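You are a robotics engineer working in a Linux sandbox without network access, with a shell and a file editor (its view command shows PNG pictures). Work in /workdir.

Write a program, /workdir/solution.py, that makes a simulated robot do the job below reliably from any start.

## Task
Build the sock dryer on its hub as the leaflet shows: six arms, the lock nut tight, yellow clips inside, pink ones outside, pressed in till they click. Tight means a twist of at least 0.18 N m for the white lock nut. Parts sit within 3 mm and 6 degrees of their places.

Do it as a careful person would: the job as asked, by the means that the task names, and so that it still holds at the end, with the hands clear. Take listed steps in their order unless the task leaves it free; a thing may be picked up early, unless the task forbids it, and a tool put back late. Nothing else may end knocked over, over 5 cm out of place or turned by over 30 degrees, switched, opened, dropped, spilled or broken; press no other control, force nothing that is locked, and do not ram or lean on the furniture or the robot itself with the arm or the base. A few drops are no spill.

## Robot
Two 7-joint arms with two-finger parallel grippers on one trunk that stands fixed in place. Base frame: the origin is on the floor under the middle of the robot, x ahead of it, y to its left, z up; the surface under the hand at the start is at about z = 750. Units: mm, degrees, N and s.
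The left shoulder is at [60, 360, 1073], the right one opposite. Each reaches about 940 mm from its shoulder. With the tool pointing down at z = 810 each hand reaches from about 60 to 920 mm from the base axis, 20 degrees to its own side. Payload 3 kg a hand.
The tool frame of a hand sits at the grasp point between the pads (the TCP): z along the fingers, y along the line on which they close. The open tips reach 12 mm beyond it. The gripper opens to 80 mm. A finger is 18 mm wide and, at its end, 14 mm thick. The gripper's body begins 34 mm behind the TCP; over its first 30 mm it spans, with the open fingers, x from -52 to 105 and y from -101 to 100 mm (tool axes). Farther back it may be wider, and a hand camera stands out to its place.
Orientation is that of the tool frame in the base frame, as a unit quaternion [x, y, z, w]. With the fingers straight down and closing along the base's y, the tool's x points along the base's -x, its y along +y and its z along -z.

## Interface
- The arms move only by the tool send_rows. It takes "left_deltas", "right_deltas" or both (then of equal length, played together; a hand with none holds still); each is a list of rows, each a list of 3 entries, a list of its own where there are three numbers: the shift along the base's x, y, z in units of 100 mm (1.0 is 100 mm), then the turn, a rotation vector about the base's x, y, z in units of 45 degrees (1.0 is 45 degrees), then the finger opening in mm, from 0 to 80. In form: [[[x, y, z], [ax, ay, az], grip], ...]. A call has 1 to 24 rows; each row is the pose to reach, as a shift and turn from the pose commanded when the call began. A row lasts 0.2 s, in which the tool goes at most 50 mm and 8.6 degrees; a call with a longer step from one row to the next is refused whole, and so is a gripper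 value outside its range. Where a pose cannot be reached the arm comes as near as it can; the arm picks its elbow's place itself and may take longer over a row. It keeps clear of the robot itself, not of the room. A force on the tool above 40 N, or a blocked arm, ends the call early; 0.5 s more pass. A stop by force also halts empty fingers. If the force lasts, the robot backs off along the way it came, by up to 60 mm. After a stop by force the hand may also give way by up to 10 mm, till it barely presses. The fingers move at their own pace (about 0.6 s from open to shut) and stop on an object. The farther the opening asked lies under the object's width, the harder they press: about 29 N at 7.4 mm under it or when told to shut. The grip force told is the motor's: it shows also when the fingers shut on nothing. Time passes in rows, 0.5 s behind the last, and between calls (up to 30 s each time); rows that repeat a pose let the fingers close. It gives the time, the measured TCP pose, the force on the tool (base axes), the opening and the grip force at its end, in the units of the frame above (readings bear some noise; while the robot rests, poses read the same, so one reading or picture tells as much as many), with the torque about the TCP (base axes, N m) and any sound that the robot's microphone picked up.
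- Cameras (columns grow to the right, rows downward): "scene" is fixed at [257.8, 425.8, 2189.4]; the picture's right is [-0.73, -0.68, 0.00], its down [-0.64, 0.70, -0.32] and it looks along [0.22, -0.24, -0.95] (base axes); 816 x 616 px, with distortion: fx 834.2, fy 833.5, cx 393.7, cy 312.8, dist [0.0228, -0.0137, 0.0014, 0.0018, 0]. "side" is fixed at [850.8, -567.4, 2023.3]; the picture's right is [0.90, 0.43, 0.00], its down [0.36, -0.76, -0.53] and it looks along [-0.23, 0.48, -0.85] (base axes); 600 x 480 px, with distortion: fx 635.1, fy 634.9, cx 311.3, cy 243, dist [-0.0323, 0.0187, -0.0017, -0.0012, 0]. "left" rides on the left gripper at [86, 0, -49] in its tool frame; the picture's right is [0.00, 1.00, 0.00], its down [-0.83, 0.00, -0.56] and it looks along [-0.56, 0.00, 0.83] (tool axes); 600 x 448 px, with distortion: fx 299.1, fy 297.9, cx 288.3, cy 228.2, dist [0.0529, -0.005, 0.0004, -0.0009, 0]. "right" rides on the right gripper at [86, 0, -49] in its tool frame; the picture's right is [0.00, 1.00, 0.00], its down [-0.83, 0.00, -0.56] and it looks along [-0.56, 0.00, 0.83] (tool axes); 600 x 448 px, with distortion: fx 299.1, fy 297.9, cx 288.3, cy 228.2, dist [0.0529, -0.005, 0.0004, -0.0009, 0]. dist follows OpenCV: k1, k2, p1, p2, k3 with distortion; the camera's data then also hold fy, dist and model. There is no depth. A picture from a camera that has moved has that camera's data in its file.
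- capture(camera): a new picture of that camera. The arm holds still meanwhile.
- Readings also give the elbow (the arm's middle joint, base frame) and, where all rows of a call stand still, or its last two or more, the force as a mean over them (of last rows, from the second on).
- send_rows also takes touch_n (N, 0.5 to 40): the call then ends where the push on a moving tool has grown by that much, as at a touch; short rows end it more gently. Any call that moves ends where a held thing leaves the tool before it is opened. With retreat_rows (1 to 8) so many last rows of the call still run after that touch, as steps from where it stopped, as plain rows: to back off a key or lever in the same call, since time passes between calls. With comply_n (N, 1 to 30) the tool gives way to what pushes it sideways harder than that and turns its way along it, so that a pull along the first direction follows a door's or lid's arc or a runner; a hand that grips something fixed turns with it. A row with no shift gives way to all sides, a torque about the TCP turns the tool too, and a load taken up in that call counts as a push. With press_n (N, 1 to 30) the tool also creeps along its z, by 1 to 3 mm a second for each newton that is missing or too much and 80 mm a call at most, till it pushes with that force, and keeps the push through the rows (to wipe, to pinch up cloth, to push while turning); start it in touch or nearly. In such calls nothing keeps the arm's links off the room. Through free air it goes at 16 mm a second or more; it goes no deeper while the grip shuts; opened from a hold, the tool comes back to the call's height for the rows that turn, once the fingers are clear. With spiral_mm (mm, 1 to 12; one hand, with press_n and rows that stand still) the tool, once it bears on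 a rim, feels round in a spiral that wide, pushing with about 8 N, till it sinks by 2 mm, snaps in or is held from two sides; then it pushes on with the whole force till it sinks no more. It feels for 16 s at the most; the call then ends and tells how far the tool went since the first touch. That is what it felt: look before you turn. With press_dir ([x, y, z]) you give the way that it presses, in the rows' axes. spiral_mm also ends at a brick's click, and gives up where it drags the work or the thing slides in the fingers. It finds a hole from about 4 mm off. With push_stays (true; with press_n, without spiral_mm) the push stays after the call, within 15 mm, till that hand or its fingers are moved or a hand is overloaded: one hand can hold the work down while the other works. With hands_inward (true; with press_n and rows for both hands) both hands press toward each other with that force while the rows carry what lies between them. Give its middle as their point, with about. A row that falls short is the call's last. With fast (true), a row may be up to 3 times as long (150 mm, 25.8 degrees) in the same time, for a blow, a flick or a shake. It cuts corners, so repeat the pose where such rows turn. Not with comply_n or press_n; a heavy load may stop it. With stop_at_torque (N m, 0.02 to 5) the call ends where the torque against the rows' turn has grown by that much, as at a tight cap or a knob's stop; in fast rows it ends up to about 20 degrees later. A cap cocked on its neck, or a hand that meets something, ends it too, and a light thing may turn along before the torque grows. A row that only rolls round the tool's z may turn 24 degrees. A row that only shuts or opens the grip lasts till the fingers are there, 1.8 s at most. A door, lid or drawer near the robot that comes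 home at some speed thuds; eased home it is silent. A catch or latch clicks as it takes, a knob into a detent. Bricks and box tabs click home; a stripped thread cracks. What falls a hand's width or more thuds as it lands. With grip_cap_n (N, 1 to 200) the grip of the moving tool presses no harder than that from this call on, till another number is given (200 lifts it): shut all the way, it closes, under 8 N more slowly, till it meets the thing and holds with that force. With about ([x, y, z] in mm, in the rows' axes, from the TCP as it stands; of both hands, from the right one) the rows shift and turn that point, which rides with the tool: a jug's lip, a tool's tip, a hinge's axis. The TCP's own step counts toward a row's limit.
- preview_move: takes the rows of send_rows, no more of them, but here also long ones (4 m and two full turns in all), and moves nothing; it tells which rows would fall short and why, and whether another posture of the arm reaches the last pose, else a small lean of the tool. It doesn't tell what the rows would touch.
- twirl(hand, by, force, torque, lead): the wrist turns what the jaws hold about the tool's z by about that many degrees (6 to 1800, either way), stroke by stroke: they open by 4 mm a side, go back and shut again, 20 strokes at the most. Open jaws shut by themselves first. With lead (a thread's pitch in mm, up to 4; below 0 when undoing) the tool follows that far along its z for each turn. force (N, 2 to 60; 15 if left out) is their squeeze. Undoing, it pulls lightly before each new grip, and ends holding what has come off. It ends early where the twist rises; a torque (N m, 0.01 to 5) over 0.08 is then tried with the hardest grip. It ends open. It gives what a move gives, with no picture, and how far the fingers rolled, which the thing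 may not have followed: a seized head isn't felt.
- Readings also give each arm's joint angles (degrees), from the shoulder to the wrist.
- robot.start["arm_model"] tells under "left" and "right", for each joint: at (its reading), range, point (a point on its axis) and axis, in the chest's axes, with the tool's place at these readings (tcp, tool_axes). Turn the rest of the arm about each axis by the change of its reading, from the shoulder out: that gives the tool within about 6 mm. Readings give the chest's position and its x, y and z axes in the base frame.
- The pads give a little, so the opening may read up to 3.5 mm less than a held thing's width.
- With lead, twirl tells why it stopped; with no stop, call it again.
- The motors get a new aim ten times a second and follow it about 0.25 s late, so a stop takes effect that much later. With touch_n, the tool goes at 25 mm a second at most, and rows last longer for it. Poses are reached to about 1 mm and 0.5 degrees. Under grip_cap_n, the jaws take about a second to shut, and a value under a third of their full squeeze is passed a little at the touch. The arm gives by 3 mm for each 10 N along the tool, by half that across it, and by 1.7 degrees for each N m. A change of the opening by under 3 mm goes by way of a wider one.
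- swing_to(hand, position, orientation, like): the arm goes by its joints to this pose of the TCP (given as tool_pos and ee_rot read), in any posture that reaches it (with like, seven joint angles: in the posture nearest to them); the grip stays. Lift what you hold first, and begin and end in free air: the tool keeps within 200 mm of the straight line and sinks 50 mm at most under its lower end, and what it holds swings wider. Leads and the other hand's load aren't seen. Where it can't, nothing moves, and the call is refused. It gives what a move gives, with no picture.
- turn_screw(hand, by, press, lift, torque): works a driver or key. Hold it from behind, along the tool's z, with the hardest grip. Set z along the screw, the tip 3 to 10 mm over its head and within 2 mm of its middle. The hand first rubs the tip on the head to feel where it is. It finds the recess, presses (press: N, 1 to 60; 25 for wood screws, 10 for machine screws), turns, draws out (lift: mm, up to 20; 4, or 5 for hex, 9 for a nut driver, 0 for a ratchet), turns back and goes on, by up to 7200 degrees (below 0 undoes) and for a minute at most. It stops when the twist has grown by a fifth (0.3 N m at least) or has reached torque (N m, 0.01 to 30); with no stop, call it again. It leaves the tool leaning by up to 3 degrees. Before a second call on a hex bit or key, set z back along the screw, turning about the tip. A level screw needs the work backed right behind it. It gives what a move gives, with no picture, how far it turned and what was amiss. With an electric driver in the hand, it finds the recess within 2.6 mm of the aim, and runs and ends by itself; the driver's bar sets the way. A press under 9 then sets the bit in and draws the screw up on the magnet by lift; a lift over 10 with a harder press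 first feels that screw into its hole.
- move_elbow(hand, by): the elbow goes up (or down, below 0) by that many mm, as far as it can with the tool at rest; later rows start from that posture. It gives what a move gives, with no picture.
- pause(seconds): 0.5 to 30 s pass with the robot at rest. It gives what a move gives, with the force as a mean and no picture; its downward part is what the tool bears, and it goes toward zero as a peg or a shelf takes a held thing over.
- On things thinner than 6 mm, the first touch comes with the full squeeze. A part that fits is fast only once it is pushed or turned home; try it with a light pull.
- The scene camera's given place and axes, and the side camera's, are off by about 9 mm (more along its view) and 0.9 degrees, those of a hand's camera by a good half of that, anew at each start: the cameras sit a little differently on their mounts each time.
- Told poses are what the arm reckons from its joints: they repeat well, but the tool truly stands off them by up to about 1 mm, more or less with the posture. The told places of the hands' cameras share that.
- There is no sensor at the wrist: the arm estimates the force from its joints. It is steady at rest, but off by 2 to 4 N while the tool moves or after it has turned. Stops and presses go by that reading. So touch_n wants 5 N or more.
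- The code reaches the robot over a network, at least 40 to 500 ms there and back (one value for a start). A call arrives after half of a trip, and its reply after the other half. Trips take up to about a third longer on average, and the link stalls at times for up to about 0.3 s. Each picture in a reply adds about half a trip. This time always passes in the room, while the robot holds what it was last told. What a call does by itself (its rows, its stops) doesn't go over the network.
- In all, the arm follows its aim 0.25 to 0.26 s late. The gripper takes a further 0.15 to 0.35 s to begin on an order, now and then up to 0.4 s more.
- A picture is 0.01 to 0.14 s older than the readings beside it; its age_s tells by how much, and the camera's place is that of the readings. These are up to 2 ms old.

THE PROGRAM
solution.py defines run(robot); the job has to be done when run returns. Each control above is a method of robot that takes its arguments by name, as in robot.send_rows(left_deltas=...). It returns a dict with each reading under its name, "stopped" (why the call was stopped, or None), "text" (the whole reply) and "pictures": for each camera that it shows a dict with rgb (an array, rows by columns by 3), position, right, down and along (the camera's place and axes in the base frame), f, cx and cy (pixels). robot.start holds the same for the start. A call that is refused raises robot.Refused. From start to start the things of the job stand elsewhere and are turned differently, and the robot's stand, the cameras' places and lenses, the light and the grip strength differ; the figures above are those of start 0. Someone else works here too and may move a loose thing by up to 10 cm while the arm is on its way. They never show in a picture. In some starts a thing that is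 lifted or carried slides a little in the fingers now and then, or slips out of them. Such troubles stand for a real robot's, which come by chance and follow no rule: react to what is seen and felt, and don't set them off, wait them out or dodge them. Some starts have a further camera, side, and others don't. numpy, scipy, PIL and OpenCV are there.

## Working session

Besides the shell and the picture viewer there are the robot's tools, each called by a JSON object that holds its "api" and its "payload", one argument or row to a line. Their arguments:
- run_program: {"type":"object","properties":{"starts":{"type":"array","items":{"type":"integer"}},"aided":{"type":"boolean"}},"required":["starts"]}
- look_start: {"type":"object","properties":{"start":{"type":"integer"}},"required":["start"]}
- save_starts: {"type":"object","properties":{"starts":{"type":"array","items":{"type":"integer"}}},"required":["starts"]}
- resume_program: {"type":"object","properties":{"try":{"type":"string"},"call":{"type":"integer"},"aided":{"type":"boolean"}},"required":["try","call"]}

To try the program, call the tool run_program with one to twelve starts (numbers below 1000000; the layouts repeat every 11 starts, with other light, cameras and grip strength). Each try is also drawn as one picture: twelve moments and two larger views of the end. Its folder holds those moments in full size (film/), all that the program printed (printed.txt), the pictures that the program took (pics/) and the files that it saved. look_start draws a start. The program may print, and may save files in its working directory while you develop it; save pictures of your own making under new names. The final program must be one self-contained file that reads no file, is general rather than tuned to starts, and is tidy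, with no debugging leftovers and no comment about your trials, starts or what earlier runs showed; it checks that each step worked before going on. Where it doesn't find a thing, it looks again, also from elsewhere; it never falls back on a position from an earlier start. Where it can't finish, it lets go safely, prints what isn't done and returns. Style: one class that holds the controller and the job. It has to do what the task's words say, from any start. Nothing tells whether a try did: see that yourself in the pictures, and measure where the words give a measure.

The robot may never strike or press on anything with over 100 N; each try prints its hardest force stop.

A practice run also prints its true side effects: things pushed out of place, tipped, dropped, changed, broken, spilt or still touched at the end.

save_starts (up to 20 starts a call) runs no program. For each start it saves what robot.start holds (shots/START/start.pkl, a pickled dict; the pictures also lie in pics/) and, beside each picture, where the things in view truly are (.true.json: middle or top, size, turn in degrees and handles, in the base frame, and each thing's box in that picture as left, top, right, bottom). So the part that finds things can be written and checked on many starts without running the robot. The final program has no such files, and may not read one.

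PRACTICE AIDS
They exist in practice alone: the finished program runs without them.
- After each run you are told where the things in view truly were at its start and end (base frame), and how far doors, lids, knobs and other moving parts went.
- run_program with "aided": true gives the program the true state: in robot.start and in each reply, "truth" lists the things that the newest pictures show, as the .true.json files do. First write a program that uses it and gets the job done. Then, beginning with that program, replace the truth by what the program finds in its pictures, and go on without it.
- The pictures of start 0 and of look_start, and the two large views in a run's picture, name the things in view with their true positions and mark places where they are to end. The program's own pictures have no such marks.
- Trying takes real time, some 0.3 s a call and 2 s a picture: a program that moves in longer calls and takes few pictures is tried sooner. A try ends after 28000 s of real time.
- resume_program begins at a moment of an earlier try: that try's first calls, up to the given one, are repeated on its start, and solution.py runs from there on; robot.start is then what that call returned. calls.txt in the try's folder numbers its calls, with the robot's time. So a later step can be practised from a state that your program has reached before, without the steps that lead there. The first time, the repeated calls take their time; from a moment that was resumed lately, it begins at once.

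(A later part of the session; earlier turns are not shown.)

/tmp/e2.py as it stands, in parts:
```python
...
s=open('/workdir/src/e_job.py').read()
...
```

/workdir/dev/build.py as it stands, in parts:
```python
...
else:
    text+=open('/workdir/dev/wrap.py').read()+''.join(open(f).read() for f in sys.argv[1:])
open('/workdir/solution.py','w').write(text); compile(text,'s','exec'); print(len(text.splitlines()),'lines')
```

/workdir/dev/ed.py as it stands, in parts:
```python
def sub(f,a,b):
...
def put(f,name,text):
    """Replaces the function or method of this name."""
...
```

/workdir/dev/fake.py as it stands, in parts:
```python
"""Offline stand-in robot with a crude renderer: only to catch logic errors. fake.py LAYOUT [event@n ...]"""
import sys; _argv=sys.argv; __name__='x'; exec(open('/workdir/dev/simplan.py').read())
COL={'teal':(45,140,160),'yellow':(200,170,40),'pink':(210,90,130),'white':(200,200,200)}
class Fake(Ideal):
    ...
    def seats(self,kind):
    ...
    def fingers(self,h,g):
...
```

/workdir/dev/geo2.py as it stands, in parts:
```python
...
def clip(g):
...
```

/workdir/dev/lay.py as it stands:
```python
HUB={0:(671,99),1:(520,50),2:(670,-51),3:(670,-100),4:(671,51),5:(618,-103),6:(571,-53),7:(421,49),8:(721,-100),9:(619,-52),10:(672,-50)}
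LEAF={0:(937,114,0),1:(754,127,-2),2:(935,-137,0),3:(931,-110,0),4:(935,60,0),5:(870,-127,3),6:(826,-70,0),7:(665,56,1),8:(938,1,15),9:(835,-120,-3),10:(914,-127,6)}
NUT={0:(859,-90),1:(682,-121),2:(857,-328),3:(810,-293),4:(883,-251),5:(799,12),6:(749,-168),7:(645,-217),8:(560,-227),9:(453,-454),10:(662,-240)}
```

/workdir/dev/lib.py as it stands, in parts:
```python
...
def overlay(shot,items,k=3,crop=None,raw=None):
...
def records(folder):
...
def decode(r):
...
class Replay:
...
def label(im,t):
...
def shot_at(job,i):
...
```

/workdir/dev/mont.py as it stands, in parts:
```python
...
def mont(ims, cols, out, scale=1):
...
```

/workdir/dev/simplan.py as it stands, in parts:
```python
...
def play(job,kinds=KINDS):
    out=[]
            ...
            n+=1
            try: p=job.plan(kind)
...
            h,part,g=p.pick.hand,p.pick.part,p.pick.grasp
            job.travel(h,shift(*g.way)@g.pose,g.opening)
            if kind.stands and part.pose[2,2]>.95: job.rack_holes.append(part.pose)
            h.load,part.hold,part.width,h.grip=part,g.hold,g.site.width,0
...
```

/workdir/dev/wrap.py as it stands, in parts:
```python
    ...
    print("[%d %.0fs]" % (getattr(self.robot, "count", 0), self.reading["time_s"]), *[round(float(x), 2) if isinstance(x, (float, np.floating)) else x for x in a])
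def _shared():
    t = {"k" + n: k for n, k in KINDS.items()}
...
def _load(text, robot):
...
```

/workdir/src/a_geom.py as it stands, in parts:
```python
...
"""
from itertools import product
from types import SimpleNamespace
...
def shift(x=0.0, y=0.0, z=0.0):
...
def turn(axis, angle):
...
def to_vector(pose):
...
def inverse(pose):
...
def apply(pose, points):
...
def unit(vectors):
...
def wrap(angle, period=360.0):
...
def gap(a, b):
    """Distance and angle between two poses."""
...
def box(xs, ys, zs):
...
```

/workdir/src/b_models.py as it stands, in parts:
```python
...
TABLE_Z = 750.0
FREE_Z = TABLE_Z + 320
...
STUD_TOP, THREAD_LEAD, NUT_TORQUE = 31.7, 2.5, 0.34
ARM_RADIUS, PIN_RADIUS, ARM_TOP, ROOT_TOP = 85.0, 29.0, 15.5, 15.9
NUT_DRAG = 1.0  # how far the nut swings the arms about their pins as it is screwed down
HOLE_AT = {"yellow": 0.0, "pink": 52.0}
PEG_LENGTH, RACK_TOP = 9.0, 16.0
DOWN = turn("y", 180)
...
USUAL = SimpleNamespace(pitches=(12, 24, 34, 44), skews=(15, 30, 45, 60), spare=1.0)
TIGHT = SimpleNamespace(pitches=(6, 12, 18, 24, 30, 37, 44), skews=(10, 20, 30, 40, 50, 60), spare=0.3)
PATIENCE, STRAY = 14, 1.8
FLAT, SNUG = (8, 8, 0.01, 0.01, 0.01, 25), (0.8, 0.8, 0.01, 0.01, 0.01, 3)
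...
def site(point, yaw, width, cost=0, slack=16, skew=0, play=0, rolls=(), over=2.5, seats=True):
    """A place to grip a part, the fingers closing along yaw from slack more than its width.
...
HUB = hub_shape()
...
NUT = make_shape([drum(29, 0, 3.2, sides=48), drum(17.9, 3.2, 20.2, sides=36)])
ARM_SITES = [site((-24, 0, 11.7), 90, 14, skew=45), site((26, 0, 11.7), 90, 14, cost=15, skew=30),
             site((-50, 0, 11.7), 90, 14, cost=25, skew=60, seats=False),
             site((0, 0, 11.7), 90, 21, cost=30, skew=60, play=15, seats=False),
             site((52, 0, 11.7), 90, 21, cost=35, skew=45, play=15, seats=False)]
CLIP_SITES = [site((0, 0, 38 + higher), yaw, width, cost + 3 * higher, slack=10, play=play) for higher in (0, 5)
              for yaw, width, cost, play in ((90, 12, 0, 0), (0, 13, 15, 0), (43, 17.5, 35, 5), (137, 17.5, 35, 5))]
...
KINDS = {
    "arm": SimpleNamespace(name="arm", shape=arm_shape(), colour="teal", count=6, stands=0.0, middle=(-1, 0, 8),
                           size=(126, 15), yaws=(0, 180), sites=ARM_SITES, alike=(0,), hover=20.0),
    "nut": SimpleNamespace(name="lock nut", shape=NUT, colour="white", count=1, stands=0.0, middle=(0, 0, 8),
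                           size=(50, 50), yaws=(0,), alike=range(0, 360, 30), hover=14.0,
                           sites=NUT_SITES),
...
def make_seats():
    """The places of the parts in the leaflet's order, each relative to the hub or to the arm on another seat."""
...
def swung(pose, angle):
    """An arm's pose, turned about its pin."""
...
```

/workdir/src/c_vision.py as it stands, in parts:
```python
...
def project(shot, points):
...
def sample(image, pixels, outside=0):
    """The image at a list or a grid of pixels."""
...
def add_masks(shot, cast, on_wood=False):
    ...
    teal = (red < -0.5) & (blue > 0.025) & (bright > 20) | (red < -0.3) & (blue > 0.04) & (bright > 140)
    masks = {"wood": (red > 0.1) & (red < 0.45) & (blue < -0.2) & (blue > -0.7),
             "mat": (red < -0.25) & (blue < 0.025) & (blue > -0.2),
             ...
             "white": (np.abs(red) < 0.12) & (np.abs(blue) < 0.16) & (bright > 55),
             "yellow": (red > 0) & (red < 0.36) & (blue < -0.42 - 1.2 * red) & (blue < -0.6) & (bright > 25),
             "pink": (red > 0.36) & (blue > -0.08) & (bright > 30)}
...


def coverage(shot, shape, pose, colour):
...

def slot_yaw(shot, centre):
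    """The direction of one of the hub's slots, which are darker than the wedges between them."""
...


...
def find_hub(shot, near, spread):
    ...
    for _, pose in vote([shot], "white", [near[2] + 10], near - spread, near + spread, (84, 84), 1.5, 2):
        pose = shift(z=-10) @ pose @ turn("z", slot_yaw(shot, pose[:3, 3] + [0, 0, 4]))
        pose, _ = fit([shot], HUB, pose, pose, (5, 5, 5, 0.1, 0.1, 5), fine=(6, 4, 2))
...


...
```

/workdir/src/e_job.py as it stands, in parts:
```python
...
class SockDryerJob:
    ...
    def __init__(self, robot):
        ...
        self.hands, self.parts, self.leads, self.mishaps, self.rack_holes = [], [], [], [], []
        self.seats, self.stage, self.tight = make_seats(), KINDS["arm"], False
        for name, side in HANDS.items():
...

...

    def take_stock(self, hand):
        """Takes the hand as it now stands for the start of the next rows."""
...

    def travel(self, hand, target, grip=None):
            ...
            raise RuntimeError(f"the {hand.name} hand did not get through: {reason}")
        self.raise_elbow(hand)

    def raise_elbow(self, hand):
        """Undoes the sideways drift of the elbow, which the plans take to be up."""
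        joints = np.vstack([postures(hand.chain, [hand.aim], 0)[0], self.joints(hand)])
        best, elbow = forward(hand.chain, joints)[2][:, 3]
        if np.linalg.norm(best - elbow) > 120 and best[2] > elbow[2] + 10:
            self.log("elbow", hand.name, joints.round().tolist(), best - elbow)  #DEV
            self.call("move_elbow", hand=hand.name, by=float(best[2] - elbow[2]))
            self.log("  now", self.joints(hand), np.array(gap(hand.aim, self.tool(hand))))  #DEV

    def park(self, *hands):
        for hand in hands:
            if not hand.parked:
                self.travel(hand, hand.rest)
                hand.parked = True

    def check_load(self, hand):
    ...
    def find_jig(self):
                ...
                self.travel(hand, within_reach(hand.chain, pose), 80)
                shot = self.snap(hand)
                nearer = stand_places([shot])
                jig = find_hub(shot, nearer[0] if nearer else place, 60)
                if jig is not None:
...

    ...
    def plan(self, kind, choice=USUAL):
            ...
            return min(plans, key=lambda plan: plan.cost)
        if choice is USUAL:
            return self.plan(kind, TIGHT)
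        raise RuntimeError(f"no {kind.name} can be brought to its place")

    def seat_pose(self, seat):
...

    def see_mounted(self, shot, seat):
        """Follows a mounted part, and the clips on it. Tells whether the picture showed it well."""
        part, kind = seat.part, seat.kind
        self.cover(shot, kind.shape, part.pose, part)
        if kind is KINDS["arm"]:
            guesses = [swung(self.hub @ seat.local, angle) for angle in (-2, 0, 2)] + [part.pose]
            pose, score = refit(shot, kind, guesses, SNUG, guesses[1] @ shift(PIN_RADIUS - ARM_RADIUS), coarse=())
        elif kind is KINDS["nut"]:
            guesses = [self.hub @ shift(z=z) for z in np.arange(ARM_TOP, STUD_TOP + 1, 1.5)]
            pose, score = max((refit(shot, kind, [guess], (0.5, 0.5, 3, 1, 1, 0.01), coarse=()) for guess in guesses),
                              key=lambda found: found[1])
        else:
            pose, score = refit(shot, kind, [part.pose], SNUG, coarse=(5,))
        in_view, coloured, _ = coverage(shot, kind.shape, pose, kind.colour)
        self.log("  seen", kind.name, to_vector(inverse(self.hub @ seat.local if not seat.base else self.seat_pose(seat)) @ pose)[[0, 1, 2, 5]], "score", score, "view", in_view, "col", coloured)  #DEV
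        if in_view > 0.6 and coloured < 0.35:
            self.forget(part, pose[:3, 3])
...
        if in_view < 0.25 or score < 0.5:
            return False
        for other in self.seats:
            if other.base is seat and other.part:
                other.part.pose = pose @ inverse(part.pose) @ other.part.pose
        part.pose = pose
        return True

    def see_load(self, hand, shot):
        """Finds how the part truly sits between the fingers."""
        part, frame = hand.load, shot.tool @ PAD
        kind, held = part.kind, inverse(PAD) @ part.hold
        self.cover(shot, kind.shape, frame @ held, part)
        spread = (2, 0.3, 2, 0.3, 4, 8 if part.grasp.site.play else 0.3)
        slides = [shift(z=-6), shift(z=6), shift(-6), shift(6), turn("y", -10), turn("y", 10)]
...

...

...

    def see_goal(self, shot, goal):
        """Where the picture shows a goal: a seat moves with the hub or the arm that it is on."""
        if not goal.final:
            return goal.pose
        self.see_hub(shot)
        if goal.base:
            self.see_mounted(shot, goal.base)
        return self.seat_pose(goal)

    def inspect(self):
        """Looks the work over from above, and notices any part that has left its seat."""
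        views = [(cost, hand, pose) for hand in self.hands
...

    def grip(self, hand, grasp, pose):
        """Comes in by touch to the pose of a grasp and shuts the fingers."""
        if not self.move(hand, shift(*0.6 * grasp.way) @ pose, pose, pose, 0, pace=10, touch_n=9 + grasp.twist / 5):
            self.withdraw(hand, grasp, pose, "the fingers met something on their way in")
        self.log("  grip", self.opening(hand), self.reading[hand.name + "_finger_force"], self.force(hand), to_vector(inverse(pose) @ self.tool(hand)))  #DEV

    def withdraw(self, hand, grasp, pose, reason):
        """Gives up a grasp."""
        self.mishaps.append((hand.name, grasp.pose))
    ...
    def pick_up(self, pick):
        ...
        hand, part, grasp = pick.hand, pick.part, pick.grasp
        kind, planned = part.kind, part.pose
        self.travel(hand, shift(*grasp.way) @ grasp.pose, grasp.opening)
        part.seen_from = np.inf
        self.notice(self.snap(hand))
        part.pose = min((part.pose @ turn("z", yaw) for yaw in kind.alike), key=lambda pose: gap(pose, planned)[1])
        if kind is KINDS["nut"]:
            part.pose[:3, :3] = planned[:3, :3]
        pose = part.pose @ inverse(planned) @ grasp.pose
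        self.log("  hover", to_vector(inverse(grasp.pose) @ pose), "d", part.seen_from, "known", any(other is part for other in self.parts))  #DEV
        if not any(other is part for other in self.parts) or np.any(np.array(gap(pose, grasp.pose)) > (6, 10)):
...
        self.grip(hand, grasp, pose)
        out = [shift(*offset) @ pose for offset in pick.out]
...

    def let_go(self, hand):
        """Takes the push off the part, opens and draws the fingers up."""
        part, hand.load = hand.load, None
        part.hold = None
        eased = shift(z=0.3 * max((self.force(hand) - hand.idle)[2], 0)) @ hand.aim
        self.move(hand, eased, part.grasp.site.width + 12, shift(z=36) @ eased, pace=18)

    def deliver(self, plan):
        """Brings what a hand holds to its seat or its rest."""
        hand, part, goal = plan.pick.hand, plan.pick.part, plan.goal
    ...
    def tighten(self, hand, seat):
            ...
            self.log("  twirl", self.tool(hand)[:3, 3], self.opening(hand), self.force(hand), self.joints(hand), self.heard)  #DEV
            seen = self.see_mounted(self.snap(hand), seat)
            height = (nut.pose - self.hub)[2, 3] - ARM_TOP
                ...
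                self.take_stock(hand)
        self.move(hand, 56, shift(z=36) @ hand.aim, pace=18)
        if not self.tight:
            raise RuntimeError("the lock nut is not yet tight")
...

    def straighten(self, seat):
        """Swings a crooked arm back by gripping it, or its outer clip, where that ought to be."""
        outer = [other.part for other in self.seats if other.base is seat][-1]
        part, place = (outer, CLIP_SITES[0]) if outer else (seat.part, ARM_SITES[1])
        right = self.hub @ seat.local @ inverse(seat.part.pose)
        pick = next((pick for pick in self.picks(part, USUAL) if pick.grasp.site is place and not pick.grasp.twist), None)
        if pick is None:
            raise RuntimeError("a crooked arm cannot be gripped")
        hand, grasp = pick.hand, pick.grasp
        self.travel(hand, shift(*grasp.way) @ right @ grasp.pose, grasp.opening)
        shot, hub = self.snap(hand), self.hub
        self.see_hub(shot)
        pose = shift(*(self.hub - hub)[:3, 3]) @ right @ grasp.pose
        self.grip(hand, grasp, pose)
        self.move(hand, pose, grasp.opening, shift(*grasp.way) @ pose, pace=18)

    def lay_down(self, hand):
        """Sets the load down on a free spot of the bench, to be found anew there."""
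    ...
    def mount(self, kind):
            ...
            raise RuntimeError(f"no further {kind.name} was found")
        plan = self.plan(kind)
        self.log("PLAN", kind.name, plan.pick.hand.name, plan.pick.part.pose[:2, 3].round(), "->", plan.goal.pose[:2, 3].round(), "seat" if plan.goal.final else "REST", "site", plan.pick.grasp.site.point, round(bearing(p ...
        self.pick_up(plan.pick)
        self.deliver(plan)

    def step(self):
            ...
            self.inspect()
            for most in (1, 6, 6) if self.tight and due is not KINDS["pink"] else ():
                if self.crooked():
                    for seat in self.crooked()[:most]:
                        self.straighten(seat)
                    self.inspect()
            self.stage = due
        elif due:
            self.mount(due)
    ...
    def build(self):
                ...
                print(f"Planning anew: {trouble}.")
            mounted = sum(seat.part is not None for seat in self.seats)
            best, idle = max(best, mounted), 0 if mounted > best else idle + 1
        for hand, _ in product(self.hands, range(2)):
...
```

```bash
cd /workdir && cat >> dev/lib.py <<'EOF'
_w=open('/workdir/dev/wrap.py').read(); exec("import pickle as _pickle, io as _io, base64 as _b64, zlib as _zlib\n"+_w[_w.index('def _shared'):_w.index('_seen =')])
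def states(folder): return {int(l.split()[0]):l.split()[1] for l in open(folder+'/states.txt')}
_rep={}
def job_at(folder,i,after=False):
    """The job at the last checkpoint before call i (or the first after), on a replay."""
    S=states(folder); k=min(n for n in S if n>=i) if after else max(n for n in S if n<i)
    r=_rep.get(folder) or _rep.setdefault(folder,Replay(folder)); r.count=k; return _load(S[k],r)
EOF
cat > /tmp/v.py <<'EOF'
exec(open('/workdir/dev/lib.py').read())
ims=[]
for f,i in (('runs/010_start4',120),('runs/010_start4',279),('runs/010_start4',281),('runs/010_start5',248)):
    job=job_at(f,i); s=shot_at(job,i); job.see_hub(s); raw=decode(job.robot.rec[i][2])['pictures']; raw=list(raw.values())[0]['rgb']
    ims.append(label(overlay(s,[(HUB,job.hub)],6,(700,700),raw=raw*(1-.25*s.hidden[...,None])),i))
    if i==279: full=np.hstack([raw[:,:,::-1],(s.masks['yellow'][...,None]*[255,255,255]).astype(np.uint8)]); cv2.imwrite('v/b.png',cv2.resize(full,None,fx=1.3,fy=1.3))
mont(ims,2,'v/a.png',.9)
EOF
python3 /tmp/v.py
```

```text
[120]   hub [ 0.11 -0.16  1.11] score 0.75 view 0.33
[279]   hub [ 0.27 -0.05 -0.79] score 0.78 view 0.23
[281]   hub [ 0.19 -0.18 -0.69] score 0.76 view 0.27
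[248]   hub [-0.14  0.14  0.81] score 0.78 view 0.22
```

View /workdir/v/a.png

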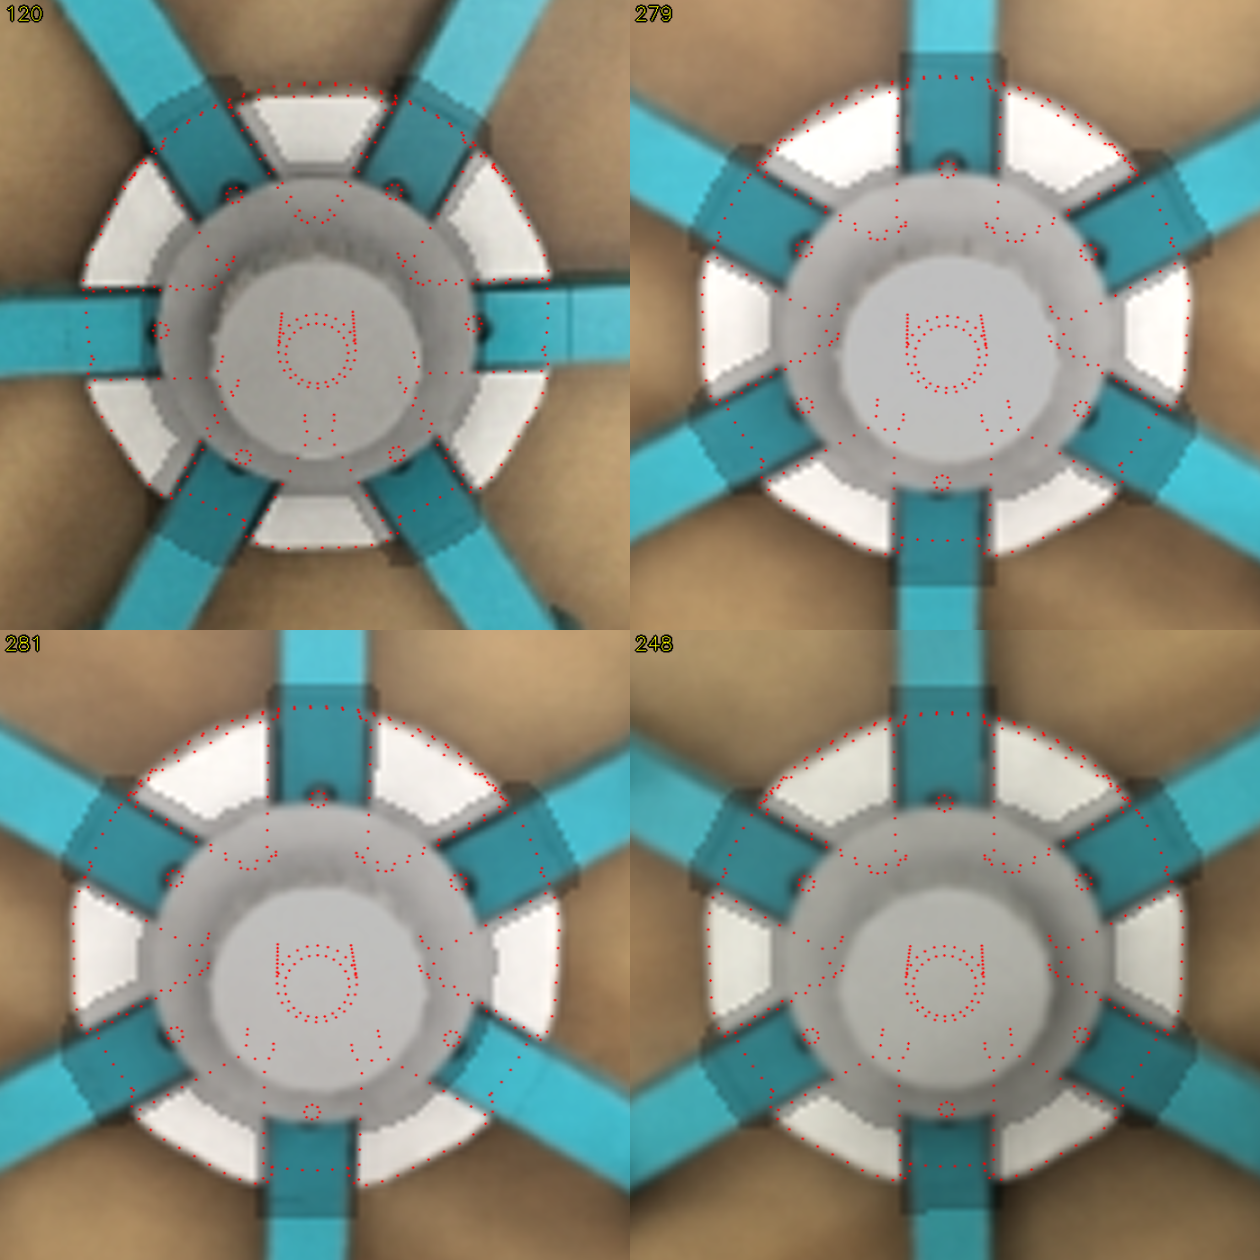

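View /workdir/v/b.png

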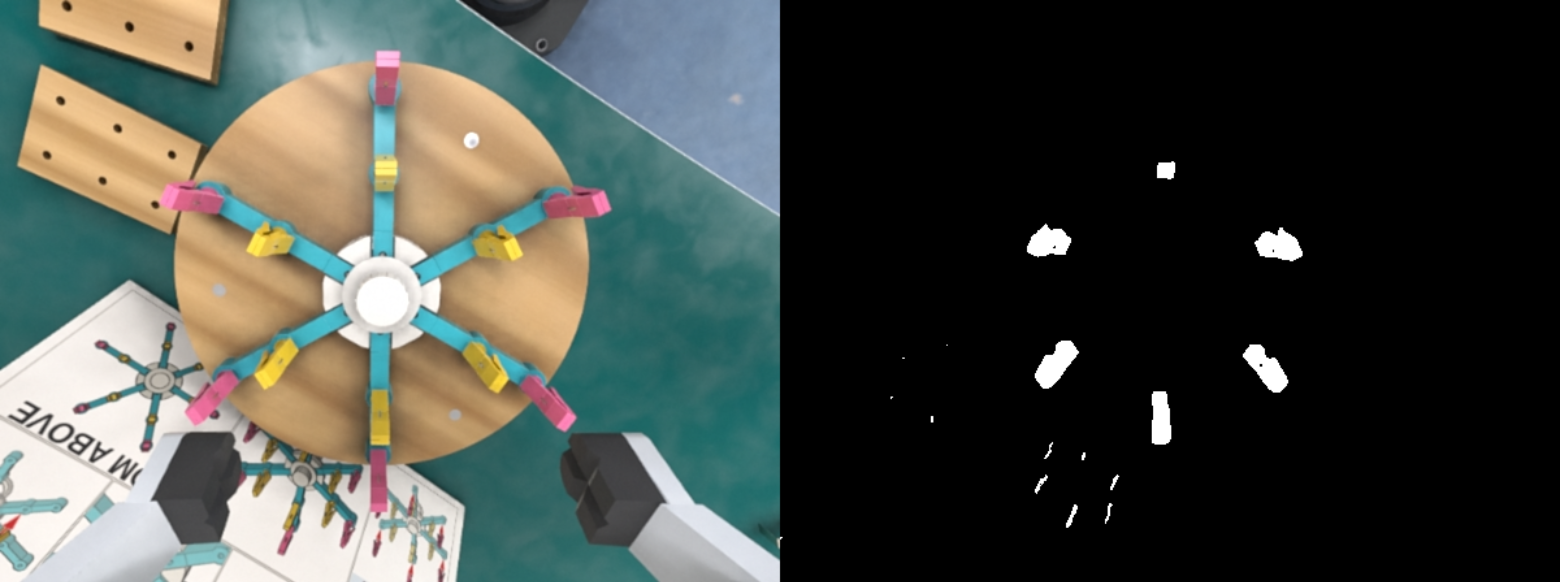

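```bash
cd /workdir && cat > dev/calls.py <<'EOF'
exec(open('/workdir/dev/lib.py').read())
R=records(sys.argv[1])
for i in range(int(sys.argv[2]),int(sys.argv[3])+1):
    n,k,r=R[i]
    if n=='capture': continue
    h=k.get('hand') or ('left' if 'left_deltas' in k else 'right'); d=k.get(h+'_deltas')
    if 'refused' in r: print(i,n,r); continue
    print(i,n[:6],h[0],'t%.1f'%r['time_s'],*((len(d),(np.array(d[-1][0])*100).round(),(np.array(d[-1][1])*45).round(),round(d[-1][2])) if d else ()),'->',np.array(r[h+'_tool_pos']).round(1),'F',r[h+'_ft_force'],'o',r[h+'_opening'],'J',np.array(r[h+'_joint angles']).round().astype(int),r.get('heard',''))
EOF
python3 dev/calls.py runs/010_start4 79 90; echo; python3 dev/calls.py runs/010_start4 220 232; awk -F'[][ ]+' '$2>=218 && $2<=232' runs/010_start4/printed.txt | cut -c1-200
```

```text
79 send_r l t196.5 8 [167. 197. -74.] [12.  2. 16.] 30 -> [838.9 359.7 804.5] F [0.6, 0.0, -1.7] o 30.4 J [ 11  65 -19  57  20  60 -82] 
81 send_r l t201.0 9 [  1.  -0. -40.] [-0. -0.  0.] 0 -> [839.1 357.8 764.3] F [-1.8, -0.6, 0.5] o 13.4 J [ 11  70 -20  54  22  59 -82] 
82 send_r l t202.9 5 [-0. -0. 40.] [-0. -0.  0.] 0 -> [838.5 358.4 804.6] F [-1.3, 0.0, -0.9] o 13.4 J [ 12  66 -20  57  21  60 -82] 
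83 send_r l t207.1 16 [-116. -279.   58.] [ -0.   0. -77.] 0 -> [722.8  79.3 863.6] F [-0.8, 2.6, 3.1] o 13.4 J [  28   44   -7   84    6   52 -132] 
85 send_r l t211.3 12 [ -0.  -0. -24.] [ 0. -0. -0.] 0 -> [723.   79.6 842. ] F [-2.0, 0.4, 5.8] o 13.4 J [  28   46   -6   84    6   50 -131] 
86 send_r l t212.8 6 [ 0.  0. 37.] [ 0.  0. -0.] 26 -> [722.9  79.7 840.5] F [-1.8, 0.9, 1.3] o 26.5 J [  28   46   -6   84    6   50 -131] 
88 send_r l t216.1 8 [-47. -26. 209.] [ 10. -17.   1.] 80 -> [ 676.6   53.  1049.4] F [1.0, -2.5, -1.6] o 80.0 J [  44   21  -16   98  -14   52 -113] 
90 send_r l t225.3 23 [-407.  406.  181.] [-26.  -7. 148.] 80 -> [ 269.   459.6 1229.3] F [1.1, -6.0, -5.3] o 80.0 J [  8 -63 -17 141 -15 101  -2] 

220 send_r l t752.8 23 [ 427. -609. -384.] [ -2. -24.  -8.] 22 -> [ 698.2 -149.2  846.2] F [1.3, -3.8, -3.7] o 21.8 J [-112  -67  137   70   38   37   19] 
222 send_r l t757.2 9 [ 15.  -2. -37.] [ 0.  0. -1.] 0 -> [ 712.4 -151.4  809.4] F [0.9, 0.9, 0.6] o 11.8 J [-116  -73  138   62   38   38   19] 
223 send_r l t758.9 4 [-16.   2.  37.] [-0.  0.  0.] 0 -> [ 696.8 -149.3  846.4] F [-1.0, 0.9, -1.1] o 11.8 J [-111  -67  137   70   38   38   17] 
224 send_r l t762.9 15 [ 90. 266.  58.] [-0.  0. 39.] 0 -> [786.5 116.8 904.4] F [0.6, -1.1, -2.5] o 11.8 J [-118  -62  123   83   40   44   35] 
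225 move_e l t764.8 -> [786.7 116.3 905.1] F [1.5, -1.9, -4.0] o 11.8 J [-136  -47  151   85    2   38   54] 
227 send_r l t768.4 10 [ -1.  -0. -20.] [-0.  0.  0.] 0 -> [786.7 116.3 887.4] F [-0.5, 1.2, 7.3] o 11.8 J [-129  -53  141   85   16   37   47] snap
228 send_r l t770.8 5 [ 0.  0. 39.] [-0.  0.  0.] 24 -> [786.2 116.4 923.9] F [0.5, 0.3, -0.5] o 23.8 J [-128  -50  139   85   16   40   46] 
230 send_r l t776.7 19 [-516.  343.  307.] [ -6.  23. -29.] 24 -> [ 270.   459.8 1229.9] F [-1.0, 2.0, 2.0] o 23.8 J [-138   75  152  138  -29  112   22] 
231 move_e l t778.4 -> [ 270.1  459.  1230.2] F [-1.4, 2.1, 2.2] o 23.8 J [-163   65  160  140  -19  103    4] 
232 send_r r t782.8 17 [ 442.  217. -382.] [  1. -12.  14.] 22 -> [ 711.8 -242.5  847. ] F [-0.7, 1.1, 0.6] o 22.6 J [ 13  33  -3 111   4  24  -6] 
[218 741s]   seen pink clip [  -0.22   -0.33    0.   -179.84] score 0.65 view 1.0 col 0.83
[218 741s] PLAN pink clip left [ 715. -151.] -> [788. 118.] seat site (0, 0, 38) 90 lean 24 twist 0 cost 47 75
[221 753s]   hover [ 0.19  0.25 -0.09  0.41 -0.    0.93] d 128.5 known True
[222 757s]   grip 11.8 28.4 [0.9 0.9 0.6] [ 0.99  0.12 -0.19 -0.15  0.29  0.05]
[224 763s] elbow left [[21.0, 43.0, -0.0, 84.0, -29.0, 41.0, 71.0], [-118.0, -62.0, 123.0, 83.0, 40.0, 44.0, 35.0]] [ 57.91 135.17  65.03]
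[225 765s]   now [-136.2  -46.9  151.1   85.3    1.6   37.6   54.5] [1.22 0.15]
[226 765s]   load [-1.4   0.11  0.62 -0.05 -0.45  0.05] score 0.83 merit 0.82 0.82
[226 765s]   hub [ 0.3  -0.46 -2.31] score 0.0 view 0.0
[226 765s]   seen arm [ 0.44  1.77 -0.    1.3 ] score 0.8 view 0.26 col 0.9
    [227] send_rows:  | heard: snap
[227 768s]   insert [-0.09  0.06  0.25] F [-2.   3.1 11.3] snap
[229 771s]   seen pink clip [-0.15 -0.13 -0.   -0.02] score 0.84 view 0.33 col 0.89
[229 771s] PLAN pink clip right [ 721. -241.] -> [550. -18.] seat site (0, 0, 38) 90 lean 12 twist 0 cost 27 27
[230 777s] elbow left [[-25.0, -59.0, -0.0, 142.0, 0.0, 97.0, -25.0], [-138.0, 75.0, 152.0, 138.0, -29.0, 112.0, 22.0]] [ -15.49 -317.16   84.7 ]
    [231] move_elbow:  | left hand out of reach, approached as far as the arm can: row 1
[231 778s]   now [-163.    65.3  159.7  140.3  -19.   103.     4.1] [0.42 0.36]
```

```bash
cd /workdir && cat > /tmp/v.py <<'EOF'
exec(open('/workdir/dev/lib.py').read())
def wy(shot,hub,mode):
    a=np.radians(np.arange(0,360,.5)); c=np.c_[np.cos(a),np.sin(a),0*a]; out=0
    for r in (34,36,38,40):
        px=project(shot,apply(hub,r*c+(0,0,15.2))); v=sample(shot.rgb,px)
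        if mode==0: w=np.clip(v[:,0]/np.percentile(v[:,0],70),.45,.75)
        elif mode==1: w=np.clip(v[:,0]/v[:,2],.5,.85)
        else: w=v[:,0]
        out=out+(w*np.exp(6j*a)).sum()
    return np.degrees(np.angle(-out))/6
for f,I in (('runs/010_start4',(89,120,126,142,200,262,268,279,281)),('runs/010_start5',(89,131,188,248,254,264,270)),('runs/010_start7',(93,119,175,236,242,256,262))):
  for i in I:
    job=job_at(f,i); job.log=lambda *a:0; s=shot_at(job,i); job.see_hub(s); h=shift(*(job.hub-job.jig)[:3,3])@job.jig
    job.hub=h@turn('z',wy(s,h,0)); st=[];pin=[]
    for seat in job.seats[:6]:
        job.see_mounted(s,seat); L=inverse(h@seat.local)@seat.part.pose; st.append(apply(L,(52,0,0))[1]); pin.append(apply(L,(-56,0,0))[1])
    print(i,np.array([wy(s,h,m) for m in (0,1,2)]),'pins %.2f'%np.degrees(np.mean(pin)/29),'world deg',np.degrees(np.array(st)/137),'med %.2f'%np.degrees(np.median(st)/137))
EOF
python3 /tmp/v.py
```

```text
89 [-0.44 -0.5  -0.46] pins -0.54 world deg [-0.87 -0.97 -0.89 -0.6  -0.45 -1.07] med -0.88
120 [1.08 0.95 1.08] pins 0.55 world deg [1.96 2.18 1.38 2.33 1.66 1.59] med 1.81
126 [-0.   -0.15 -0.04] pins -0.54 world deg [0.86 0.99 0.2  1.24 0.64 0.64] med 0.75
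142 [-1.14 -1.25 -1.13] pins -1.60 world deg [-0.59 -0.41 -0.94 -0.19 -0.69 -0.63] med -0.61
200 [-0.95 -1.12 -0.92] pins -1.45 world deg [-0.24 -0.19 -0.83  0.03 -0.58 -0.46] med -0.35
262 [-0.84 -0.95 -0.86] pins -1.57 world deg [-0.11 -0.17 -0.81 -0.05 -0.39 -0.39] med -0.28
268 [-1.1  -1.24 -1.14] pins -1.84 world deg [-1.22 -0.5  -1.13 -0.19 -0.71 -0.63] med -0.67
279 [-1.04 -1.28 -1.06] pins -1.67 world deg [-1.17 -0.91 -0.96 -1.17 -0.67 -0.61] med -0.94
281 [-0.94 -1.21 -0.92] pins -1.65 world deg [-1.09 -0.85 -1.   -1.17 -0.68 -0.58] med -0.92
89 [-1.05 -1.08 -1.11] pins -0.86 world deg [-0.68 -1.48 -1.04 -0.8  -1.78 -1.09] med -1.06
131 [0.91 1.13 0.83] pins 1.25 world deg [1.54 0.88 1.01 1.2  1.24 1.55] med 1.22
188 [0.88 0.99 0.81] pins 1.05 world deg [1.31 0.82 0.87 0.99 0.93 1.23] med 0.96
248 [1.05 1.22 1.03] pins 1.37 world deg [1.84 1.1  1.28 1.34 1.44 1.67] med 1.39
254 [0.77 0.95 0.75] pins 1.15 world deg [1.52 0.9  1.03 1.05 1.24 1.51] med 1.14
264 [0.12 0.29 0.08] pins 0.68 world deg [1.08 0.12 0.37 0.3  0.69 1.04] med 0.53
270 [-0.01  0.12 -0.07] pins 0.25 world deg [0.37 0.12 0.35 0.3  0.42 0.99] med 0.36
93 [0.2  0.1  0.18] pins 0.41 world deg [-0.36 -0.34 -0.61 -0.72 -0.96 -0.34] med -0.48
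119 [0.99 0.87 1.02] pins 0.62 world deg [1.59 1.58 1.65 1.9  0.56 0.78] med 1.59
175 [0.73 0.69 0.75] pins 0.21 world deg [1.48 1.52 1.51 1.76 0.51 0.67] med 1.50
236 [0.27 0.22 0.21] pins -0.14 world deg [ 1.01  1.63  0.99  1.13 -0.01  0.02] med 1.00
242 [-1.03 -1.08 -0.95] pins -1.33 world deg [-0.14  0.14 -0.18 -0.06 -1.23 -1.14] med -0.16
256 [-1.2  -1.3  -1.29] pins -1.79 world deg [-0.83 -0.21 -0.49 -0.61 -1.47 -1.23] med -0.72
262 [-0.62 -0.81 -0.72] pins -0.93 world deg [-0.35 -0.32  0.07 -0.21 -0.56 -0.75] med -0.34
```

```bash
cd /workdir && cat > /tmp/e4.py <<'EOF'
import sys,re; sys.path.insert(0,'/workdir/dev')
from ed import *
put('c','slot_yaw','''
def slot_yaw(shot, frame, radii):
    """How far the hub's slots, empty or with arms in them, are turned in a frame: the wedges are redder."""
    angles = np.radians(np.arange(0, 360, 0.5))
    circle = np.c_[np.cos(angles), np.sin(angles), np.zeros(len(angles))]
    red = sum(sample(shot.rgb, project(shot, apply(frame, radius * circle)))[:, 0] for radius in radii)
    return np.degrees(np.angle(-(red * np.exp(6j * angles)).sum())) / 6
''')
sub('c',"slot_yaw(shot, pose[:3, 3] + [0, 0, 4])","slot_yaw(shot, shift(z=-6) @ pose, (26, 30, 34, 38))")
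sub('c','''    masks = {"wood"''','''    yellow = (blue < -0.42 - 1.2 * red) & (blue < -0.6) | (blue < -0.25 - 2.2 * red) & (blue < -0.42) & (bright > 170)
    masks = {"wood"''')
sub('c','''(red < 0.36) & (blue < -0.42 - 1.2 * red) & (blue < -0.6) & (bright > 25)''','''(red < 0.36) & yellow & (bright > 25)''')
sub('b',"PATIENCE, STRAY = 14, 1.8","PATIENCE, STRAY = 14, 2.3")
sub('b',"NUT_DRAG = 1.0","NUT_DRAG = 1.2")
sub('b',"cost=25, skew=60, seats=False","cost=25, skew=20, seats=False")
sub('e',"self.seats, self.stage, self.tight = make_seats(), KINDS[\"arm\"], False","self.seats, self.stage, self.tight, self.corrections = make_seats(), KINDS[\"arm\"], False, 0")
sub('e','''    def take_stock(self, hand):''','''    def set_fingers(self, hand, opening):
        """Opens or shuts the fingers, which may begin late, and waits for them."""
        for _ in range(4):
            squeezing = self.reading[hand.name + "_finger_force"] > 15
            if abs(self.opening(hand) - opening) > 2 and not (squeezing and opening == 0):
                self.move(hand, opening)

    def take_stock(self, hand):''')
put('e','raise_elbow','''
    def raise_elbow(self, hand):
        """Undoes the sideways drift of the elbow, which the plans take to be up."""
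        joints = np.vstack([postures(hand.chain, [hand.aim], 0)[0], self.joints(hand)])
        best, elbow = forward(hand.chain, joints)[2][:, 3]
        if abs(joints[1, 2]) > 100 and hand.aim[2, 3] > FREE_Z + 100:
            self.log("swing", hand.name, joints.round().tolist())  #DEV
            with suppress(RuntimeError):
                self.call("swing_to", hand=hand.name, position=self.reading[hand.name + "_tool_pos"],
                          orientation=self.reading[hand.name + "_ee_rot"], like=joints[0].tolist())
            self.log("  now", self.joints(hand), np.array(gap(hand.aim, self.tool(hand))))  #DEV
        elif np.linalg.norm(best - elbow) > 120 and best[2] > elbow[2] + 30:
            self.log("elbow", hand.name, joints.round().tolist(), best - elbow)  #DEV
            self.call("move_elbow", hand=hand.name, by=float(best[2] - elbow[2]))
''')
sub('a',"from itertools import product","from contextlib import suppress\nfrom itertools import product")
put('e','see_mounted','''
    def see_mounted(self, shot, seat):
        """Follows a mounted arm with its clips, or a mounted clip; notices if it is gone."""
        part, kind = seat.part, seat.kind
        self.cover(shot, kind.shape, part.pose, part)
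        if seat.base:
            pose, score = refit(shot, kind, [part.pose], SNUG, coarse=(5,))
        else:
            guesses = [swung(self.hub @ seat.local, angle) for angle in (0, -2, 2)] + [part.pose]
            pose, score = refit(shot, kind, guesses, SNUG, guesses[0] @ shift(PIN_RADIUS - ARM_RADIUS), coarse=())
        in_view, coloured, _ = coverage(shot, kind.shape, pose, kind.colour)
        self.log("  seen", kind.name, to_vector(inverse(self.hub @ seat.local if not seat.base else self.seat_pose(seat)) @ pose)[[0, 1, 2, 5]], "score", score, "view", in_view, "col", coloured)  #DEV
        if in_view > 0.6 and coloured < (0.15 if seat.base else 0.4):
            self.forget(part, pose[:3, 3])
            raise RuntimeError(f"the {kind.name} does not sit in its place")
        if in_view > 0.15 and score > 0.5:
            for other in self.seats:
                if other.base is seat and other.part:
                    other.part.pose = pose @ inverse(part.pose) @ other.part.pose
            part.pose = pose

    def see_nut(self, shot, nut):
        """Finds how high the nut is on the stud. Tells whether it is seen there."""
        self.cover(shot, NUT, nut.pose, nut)
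        guesses = [self.hub @ shift(z=z) for z in np.arange(ARM_TOP, STUD_TOP + 1, 1.5)]
        pose, agreement = max((fit([shot], NUT, guess, guess, (0.5, 0.5, 3, 1, 1, 0.01)) for guess in guesses),
                              key=lambda found: found[1])
        self.log("  nut", to_vector(inverse(self.hub) @ pose), "score", agreement)  #DEV
        if agreement > 0.5:
            nut.pose = pose
        return agreement > 0.5
''')
put('e','see_goal','''
    def see_goal(self, shot, goal):
        """Where the picture shows a goal: a seat moves with the hub or the arm that it is on."""
        if not goal.final:
            return goal.pose
        if goal.base:
            self.see_mounted(shot, goal.base)
        else:
            self.see_hub(shot)
        return self.seat_pose(goal)
''')
sub('e','''        self.see_hub(shot)
        for seat in self.seats:
''','''        self.see_hub(shot)
        self.hub = self.hub @ turn("z", slot_yaw(shot, self.hub @ shift(z=ARM_TOP), (34, 36, 38, 40)))
        self.log("  yaw", to_vector(inverse(self.jig) @ self.hub)[5])  #DEV
        for seat in self.seats:
''')
put('e','grip','''
    def grip(self, hand, grasp, pose):
        """Comes in by touch to the pose of a grasp and shuts the fingers."""
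        if not self.move(hand, shift(*0.6 * grasp.way) @ pose, pose, pose, 0, pace=10, touch_n=9 + grasp.twist / 5):
            self.withdraw(hand, grasp, pose, "the fingers met something on their way in")
        self.set_fingers(hand, 0)
        self.log("  grip", self.opening(hand), self.reading[hand.name + "_finger_force"], self.force(hand), to_vector(inverse(pose) @ self.tool(hand)))  #DEV
''')
put('e','withdraw','''
    def withdraw(self, hand, grasp, pose, reason=None):
        """Opens and leaves a grasp by the way it came; with a reason, because the grasp failed."""
        self.set_fingers(hand, grasp.opening)
        self.move(hand, shift(*grasp.way) @ pose, pace=18)
        if reason:
            self.mishaps.append((hand.name, grasp.pose))
            raise RuntimeError(reason)
''')
put('e','let_go','''
    def let_go(self, hand):
        """Takes the push off the part, opens and draws the fingers up."""
        part, hand.load = hand.load, None
        part.hold, opening = None, part.grasp.site.width + 12
        self.move(hand, shift(z=0.3 * max((self.force(hand) - hand.idle)[2], 0)) @ hand.aim, opening)
        self.set_fingers(hand, opening)
        self.move(hand, shift(z=36) @ hand.aim, pace=18)
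''')
sub('e',"seen = self.see_mounted(self.snap(hand), seat)","seen = self.see_nut(self.snap(hand), nut)")
sub('e',"        self.move(hand, 56, shift(z=36) @ hand.aim, pace=18)\n","        self.set_fingers(hand, 55)\n        self.move(hand, shift(z=36) @ hand.aim, pace=18)\n")
sub('e','''            shot = self.snap(hand)
            self.see_hub(shot)
            if self.see_mounted(shot, seat):''','''            if self.see_nut(self.snap(hand), seat.part):''')
put('e','straighten','''
    def straighten(self, seat):
        """Swings a crooked arm back by gripping it, or its outer clip, where that ought to be. False if it cannot."""
        outer = [other.part for other in self.seats if other.base is seat][-1]
        part, place = (outer, CLIP_SITES[0]) if outer else (seat.part, ARM_SITES[1])
        for pick in self.picks(part, USUAL):
            if pick.grasp.site is place and not pick.grasp.twist:
                self.corrections += 1
                self.log("STRAIGHTEN", seat.part.pose[:2, 3].round())  #DEV
                pose = self.hub @ seat.local @ inverse(seat.part.pose) @ pick.grasp.pose
                self.travel(pick.hand, shift(*pick.grasp.way) @ pose, pick.grasp.opening + 4)
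                self.grip(pick.hand, pick.grasp, pose)
                self.withdraw(pick.hand, pick.grasp, pose)
                return True
        return False
''')
sub('e','''            for most in (1, 6, 6) if self.tight and due is not KINDS["pink"] else ():
                if self.crooked():
                    for seat in self.crooked()[:most]:
                        self.straighten(seat)
                    self.inspect()
            self.stage = due
''','''            if not (self.tight and self.corrections < 12 and any(self.straighten(seat) for seat in self.crooked())):
                self.stage = due
''')
sub('e','''            mounted = sum(seat.part is not None for seat in self.seats)
            best, idle = max(best, mounted), 0 if mounted > best else idle + 1''','''            done = sum(seat.part is not None for seat in self.seats) + self.corrections
            best, idle = max(best, done), 0 if done > best else idle + 1''')
# pushing
open('/workdir/src/d_kin.py','a').write('''

def pushes(kind, pose, floor):
    """The ways to push a lying part aside with shut fingers: the point touched, the direction, the tool's poses."""
    leans = np.array([turn("z", yaw) @ DOWN @ turn("y", pitch) @ turn("x", roll)
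                      for yaw, pitch, roll in product(range(0, 360, 20), range(-36, 37, 12), (-14, 0, 14))])
    tips = box((-9, 9), (-14, 14), (0, 12)) @ leans[:, :3, :3].transpose(0, 2, 1)
    for place, sign in product(kind.sites, (1, -1)):
        direction = sign * pose[:3, :3] @ place.axis
        if abs(direction[2]) < 0.3:
            direction = unit(direction * [1, 1, 0])
            touch = apply(pose, place.point) - direction * place.width / 2
            tools = leans.copy()
            tools[:, :3, 3] = touch - (tips @ direction).max(1)[:, None] * direction
            tools[:, 2, 3] = floor + place.over + 1 - tips[..., 2].min(1)
            yield touch, direction, tools


def pushed(kind, pose, touch, push):
    """About where a push at one point leaves a part."""
    lever = (touch - apply(pose, kind.middle)) * [1, 1, 0]
    angle = np.degrees(np.arctan2(np.cross(lever, push)[2], kind.size[0] ** 2 / 14 + lever @ lever))
    return shift(*touch + push) @ turn("z", angle) @ shift(*-touch) @ pose
''')
sub('e','''        if choice is USUAL:
            return self.plan(kind, TIGHT)
        raise RuntimeError(f"no {kind.name} can be brought to its place")
''','''        return self.plan(kind, TIGHT) if choice is USUAL else None

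    def shoves(self, part):
        """Pushes that bring a part to where it can be gripped: cost, hand, first and last tool pose, the part's pose."""
        kind, before = part.kind, part.pose
        others, cloud = self.obstacles(part), self.obstacles()
        for touch, direction, tools in pushes(kind, before, self.support(kind, before)):
            starts, ways, shut = shift(*-6 * direction) @ tools, -40 * tools[:, :3, 2], np.zeros(len(tools))
            firsts = [self.effort(hand, starts, ways, shut, cloud, TIGHT.spare)[0] for hand in self.hands]
            for length in (30, 60) if np.isfinite(firsts).any() else ():
                after, ends = pushed(kind, before, touch, length * direction), shift(*length * direction) @ tools
                if box_distance(apply(inverse(after), others), kind.shape.boxes) < 5:
                    continue
                part.pose = after
                onward = self.picks(part, USUAL, seating=False)
                part.pose = before
                for hand, first in zip(self.hands, firsts) if onward else ():
                    for k in np.argsort(first)[:min(np.isfinite(first).sum(), 25)]:
                        last = self.effort(hand, [ends[k]] * 2, [ways[k], -length * direction], shut, others, TIGHT.spare)
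                        yield first[k] + last[0].max() + onward[0].cost + length / 3, hand, starts[k], ends[k], after
''')
sub('e','''    def lay_down(self, hand):''','''    def shove(self, kind):
        """Pushes a part that cannot be gripped where it lies."""
        options = [(*option, part) for part in self.loose(kind) if self.support(kind, part.pose) != TABLE_Z + RACK_TOP
                   for option in self.shoves(part) if np.isfinite(option[0])]
        if not options:
            raise RuntimeError(f"no {kind.name} can be brought to its place")
        cost, hand, start, end, after, part = min(options, key=lambda option: option[0])
        self.log("SHOVE", kind.name, hand.name, to_vector(part.pose).round(), "->", to_vector(after).round(), to_vector(start @ DOWN).round(), round(cost), len(options))  #DEV
        self.travel(hand, start @ shift(z=-40), 0)
        self.set_fingers(hand, 0)
        moved = self.see_loose(hand, part, start) @ inverse(start)
        if self.move(hand, moved @ start, moved @ end, pace=5, touch_n=10):
            part.pose = after
        self.mishaps.append((hand.name, start))
        back = shift(*4 * unit((start - end)[:3, 3])) @ hand.aim
        self.move(hand, back, back @ shift(z=-40), pace=15)
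        self.forget(part, part.pose[:3, 3])

    def lay_down(self, hand):''')
sub('e','''        kind, planned = part.kind, part.pose
        self.travel(hand, shift(*grasp.way) @ grasp.pose, grasp.opening)
        part.seen_from = np.inf
        self.notice(self.snap(hand))
        part.pose = min((part.pose @ turn("z", yaw) for yaw in kind.alike), key=lambda pose: gap(pose, planned)[1])
        if kind is KINDS["nut"]:
            part.pose[:3, :3] = planned[:3, :3]
        pose = part.pose @ inverse(planned) @ grasp.pose
        self.log("  hover", to_vector(inverse(grasp.pose) @ pose), "d", part.seen_from, "known", any(other is part for other in self.parts))  #DEV
        if not any(other is part for other in self.parts) or np.any(np.array(gap(pose, grasp.pose)) > (6, 10)):
            raise RuntimeError(f"the {kind.name} is not where it was seen")
''','''        self.travel(hand, shift(*grasp.way) @ grasp.pose, grasp.opening)
        kind, pose = part.kind, self.see_loose(hand, part, grasp.pose)
''')
sub('e','''    def see_load(self, hand, shot):''','''    def see_loose(self, hand, part, planned):
        """Checks a loose part from close by; returns a tool pose planned for it, moved along with it."""
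        kind, before = part.kind, part.pose
        part.seen_from = np.inf
        self.notice(self.snap(hand))
        part.pose = min((part.pose @ turn("z", yaw) for yaw in kind.alike), key=lambda pose: gap(pose, before)[1])
        if kind is KINDS["nut"]:
            part.pose[:3, :3] = before[:3, :3]
        pose = part.pose @ inverse(before) @ planned
        self.log("  hover", to_vector(inverse(planned) @ pose), "d", part.seen_from, "known", any(other is part for other in self.parts))  #DEV
        if not any(other is part for other in self.parts) or np.any(np.array(gap(pose, planned)) > (6, 10)):
            raise RuntimeError(f"the {kind.name} is not where it was seen")
        return pose

    def see_load(self, hand, shot):''')
sub('e','''        plan = self.plan(kind)
''','''        plan = self.plan(kind)
        if plan is None:
            self.shove(kind)
            return
''')
sub('/workdir/dev/simplan.py','''            try: p=job.plan(kind)
            except RuntimeError as e: out.append(f'FAIL {e} {[q.pose[:2,3].round() for q in job.loose(kind)]}'); return out
''','''            p=job.plan(kind)
            if p is None:
                t=time.time(); O=[(*o,q) for q in job.loose(kind) for o in job.shoves(q) if np.isfinite(o[0])]
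                if not O: out.append(f'FAIL {[q.pose[:2,3].round() for q in job.loose(kind)]}'); return out
                o=min(O,key=lambda o:o[0]); o[5].pose=o[4]; out.append(f'SHOVE {len(O)} {o[0]:.0f} {o[1].name} {to_vector(o[2]@DOWN).round()} -> {to_vector(o[4]).round()} {time.time()-t:.0f}s'); continue
''')
EOF
python3 /tmp/e4.py; timeout 400 python3 dev/simplan.py 2 8 & timeout 570 python3 dev/fake.py 7 > /tmp/f1.txt 2>&1; wait; for f in /tmp/f1.txt; do tail -n 3 $f | cut -c1-200; grep -c . $f; grep -E "Planning|\*\*|!!|STRAI|yaw|  nut" $f | cut -c1-200|head -30; done
```

```text
[251]   seen pink clip [-0.18  0.11 -0.   -0.48] score 0.8 view 1.0 col 0.93
The sock dryer is built.
cpu 68 sim 616
219
Planning anew: the arm sits in the fingers otherwise than planned.
[106]   yaw -0.02
[116]   nut [ 0.04  0.12 25.41 -0.02  0.02  0.  ] score 0.88
[119]   nut [ 0.04  0.12 20.4   0.02  0.03 -0.  ] score 0.87
[122]   nut [ 0.03  0.18 15.38  0.04  0.03 -0.  ] score 0.86
[125]   yaw 0.17
[187]   yaw 0.18
[251]   yaw 0.08Traceback (most recent call last):
  File "/workdir/dev/simplan.py", line 58, in <module>
    t=time.time(); job=world(i); out=play(job); print(i,'%.0fs'%(time.time()-t),'rows',job.robot.rows,' | '.join(out),flush=True)
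                                     ~~~~^^^^^
  File "/workdir/dev/simplan.py", line 48, in play
    job.move(h,*[shift(*o)@g.pose for o in p.pick.out]); P=p.goal.pose@turn('z',p.yaw); job.travel(h,shift(z=kind.hover)@P@inverse(g.hold))
                                                                                        ~~~~~~~~~~^^^^^^^^^^^^^^^^^^^^^^^^^^^^^^^^^^^^^^^^^
  File "/workdir/src/e_job.py", line 97, in travel
    self.check_load(hand)
    ~~~~~~~~~~~~~~~^^^^^^
  File "/workdir/src/e_job.py", line 129, in check_load
    if part and self.opening(hand) < part.grasp.site.width - 8:
                                     ^^^^^^^^^^
AttributeError: 'types.SimpleNamespace' object has no attribute 'grasp'
```

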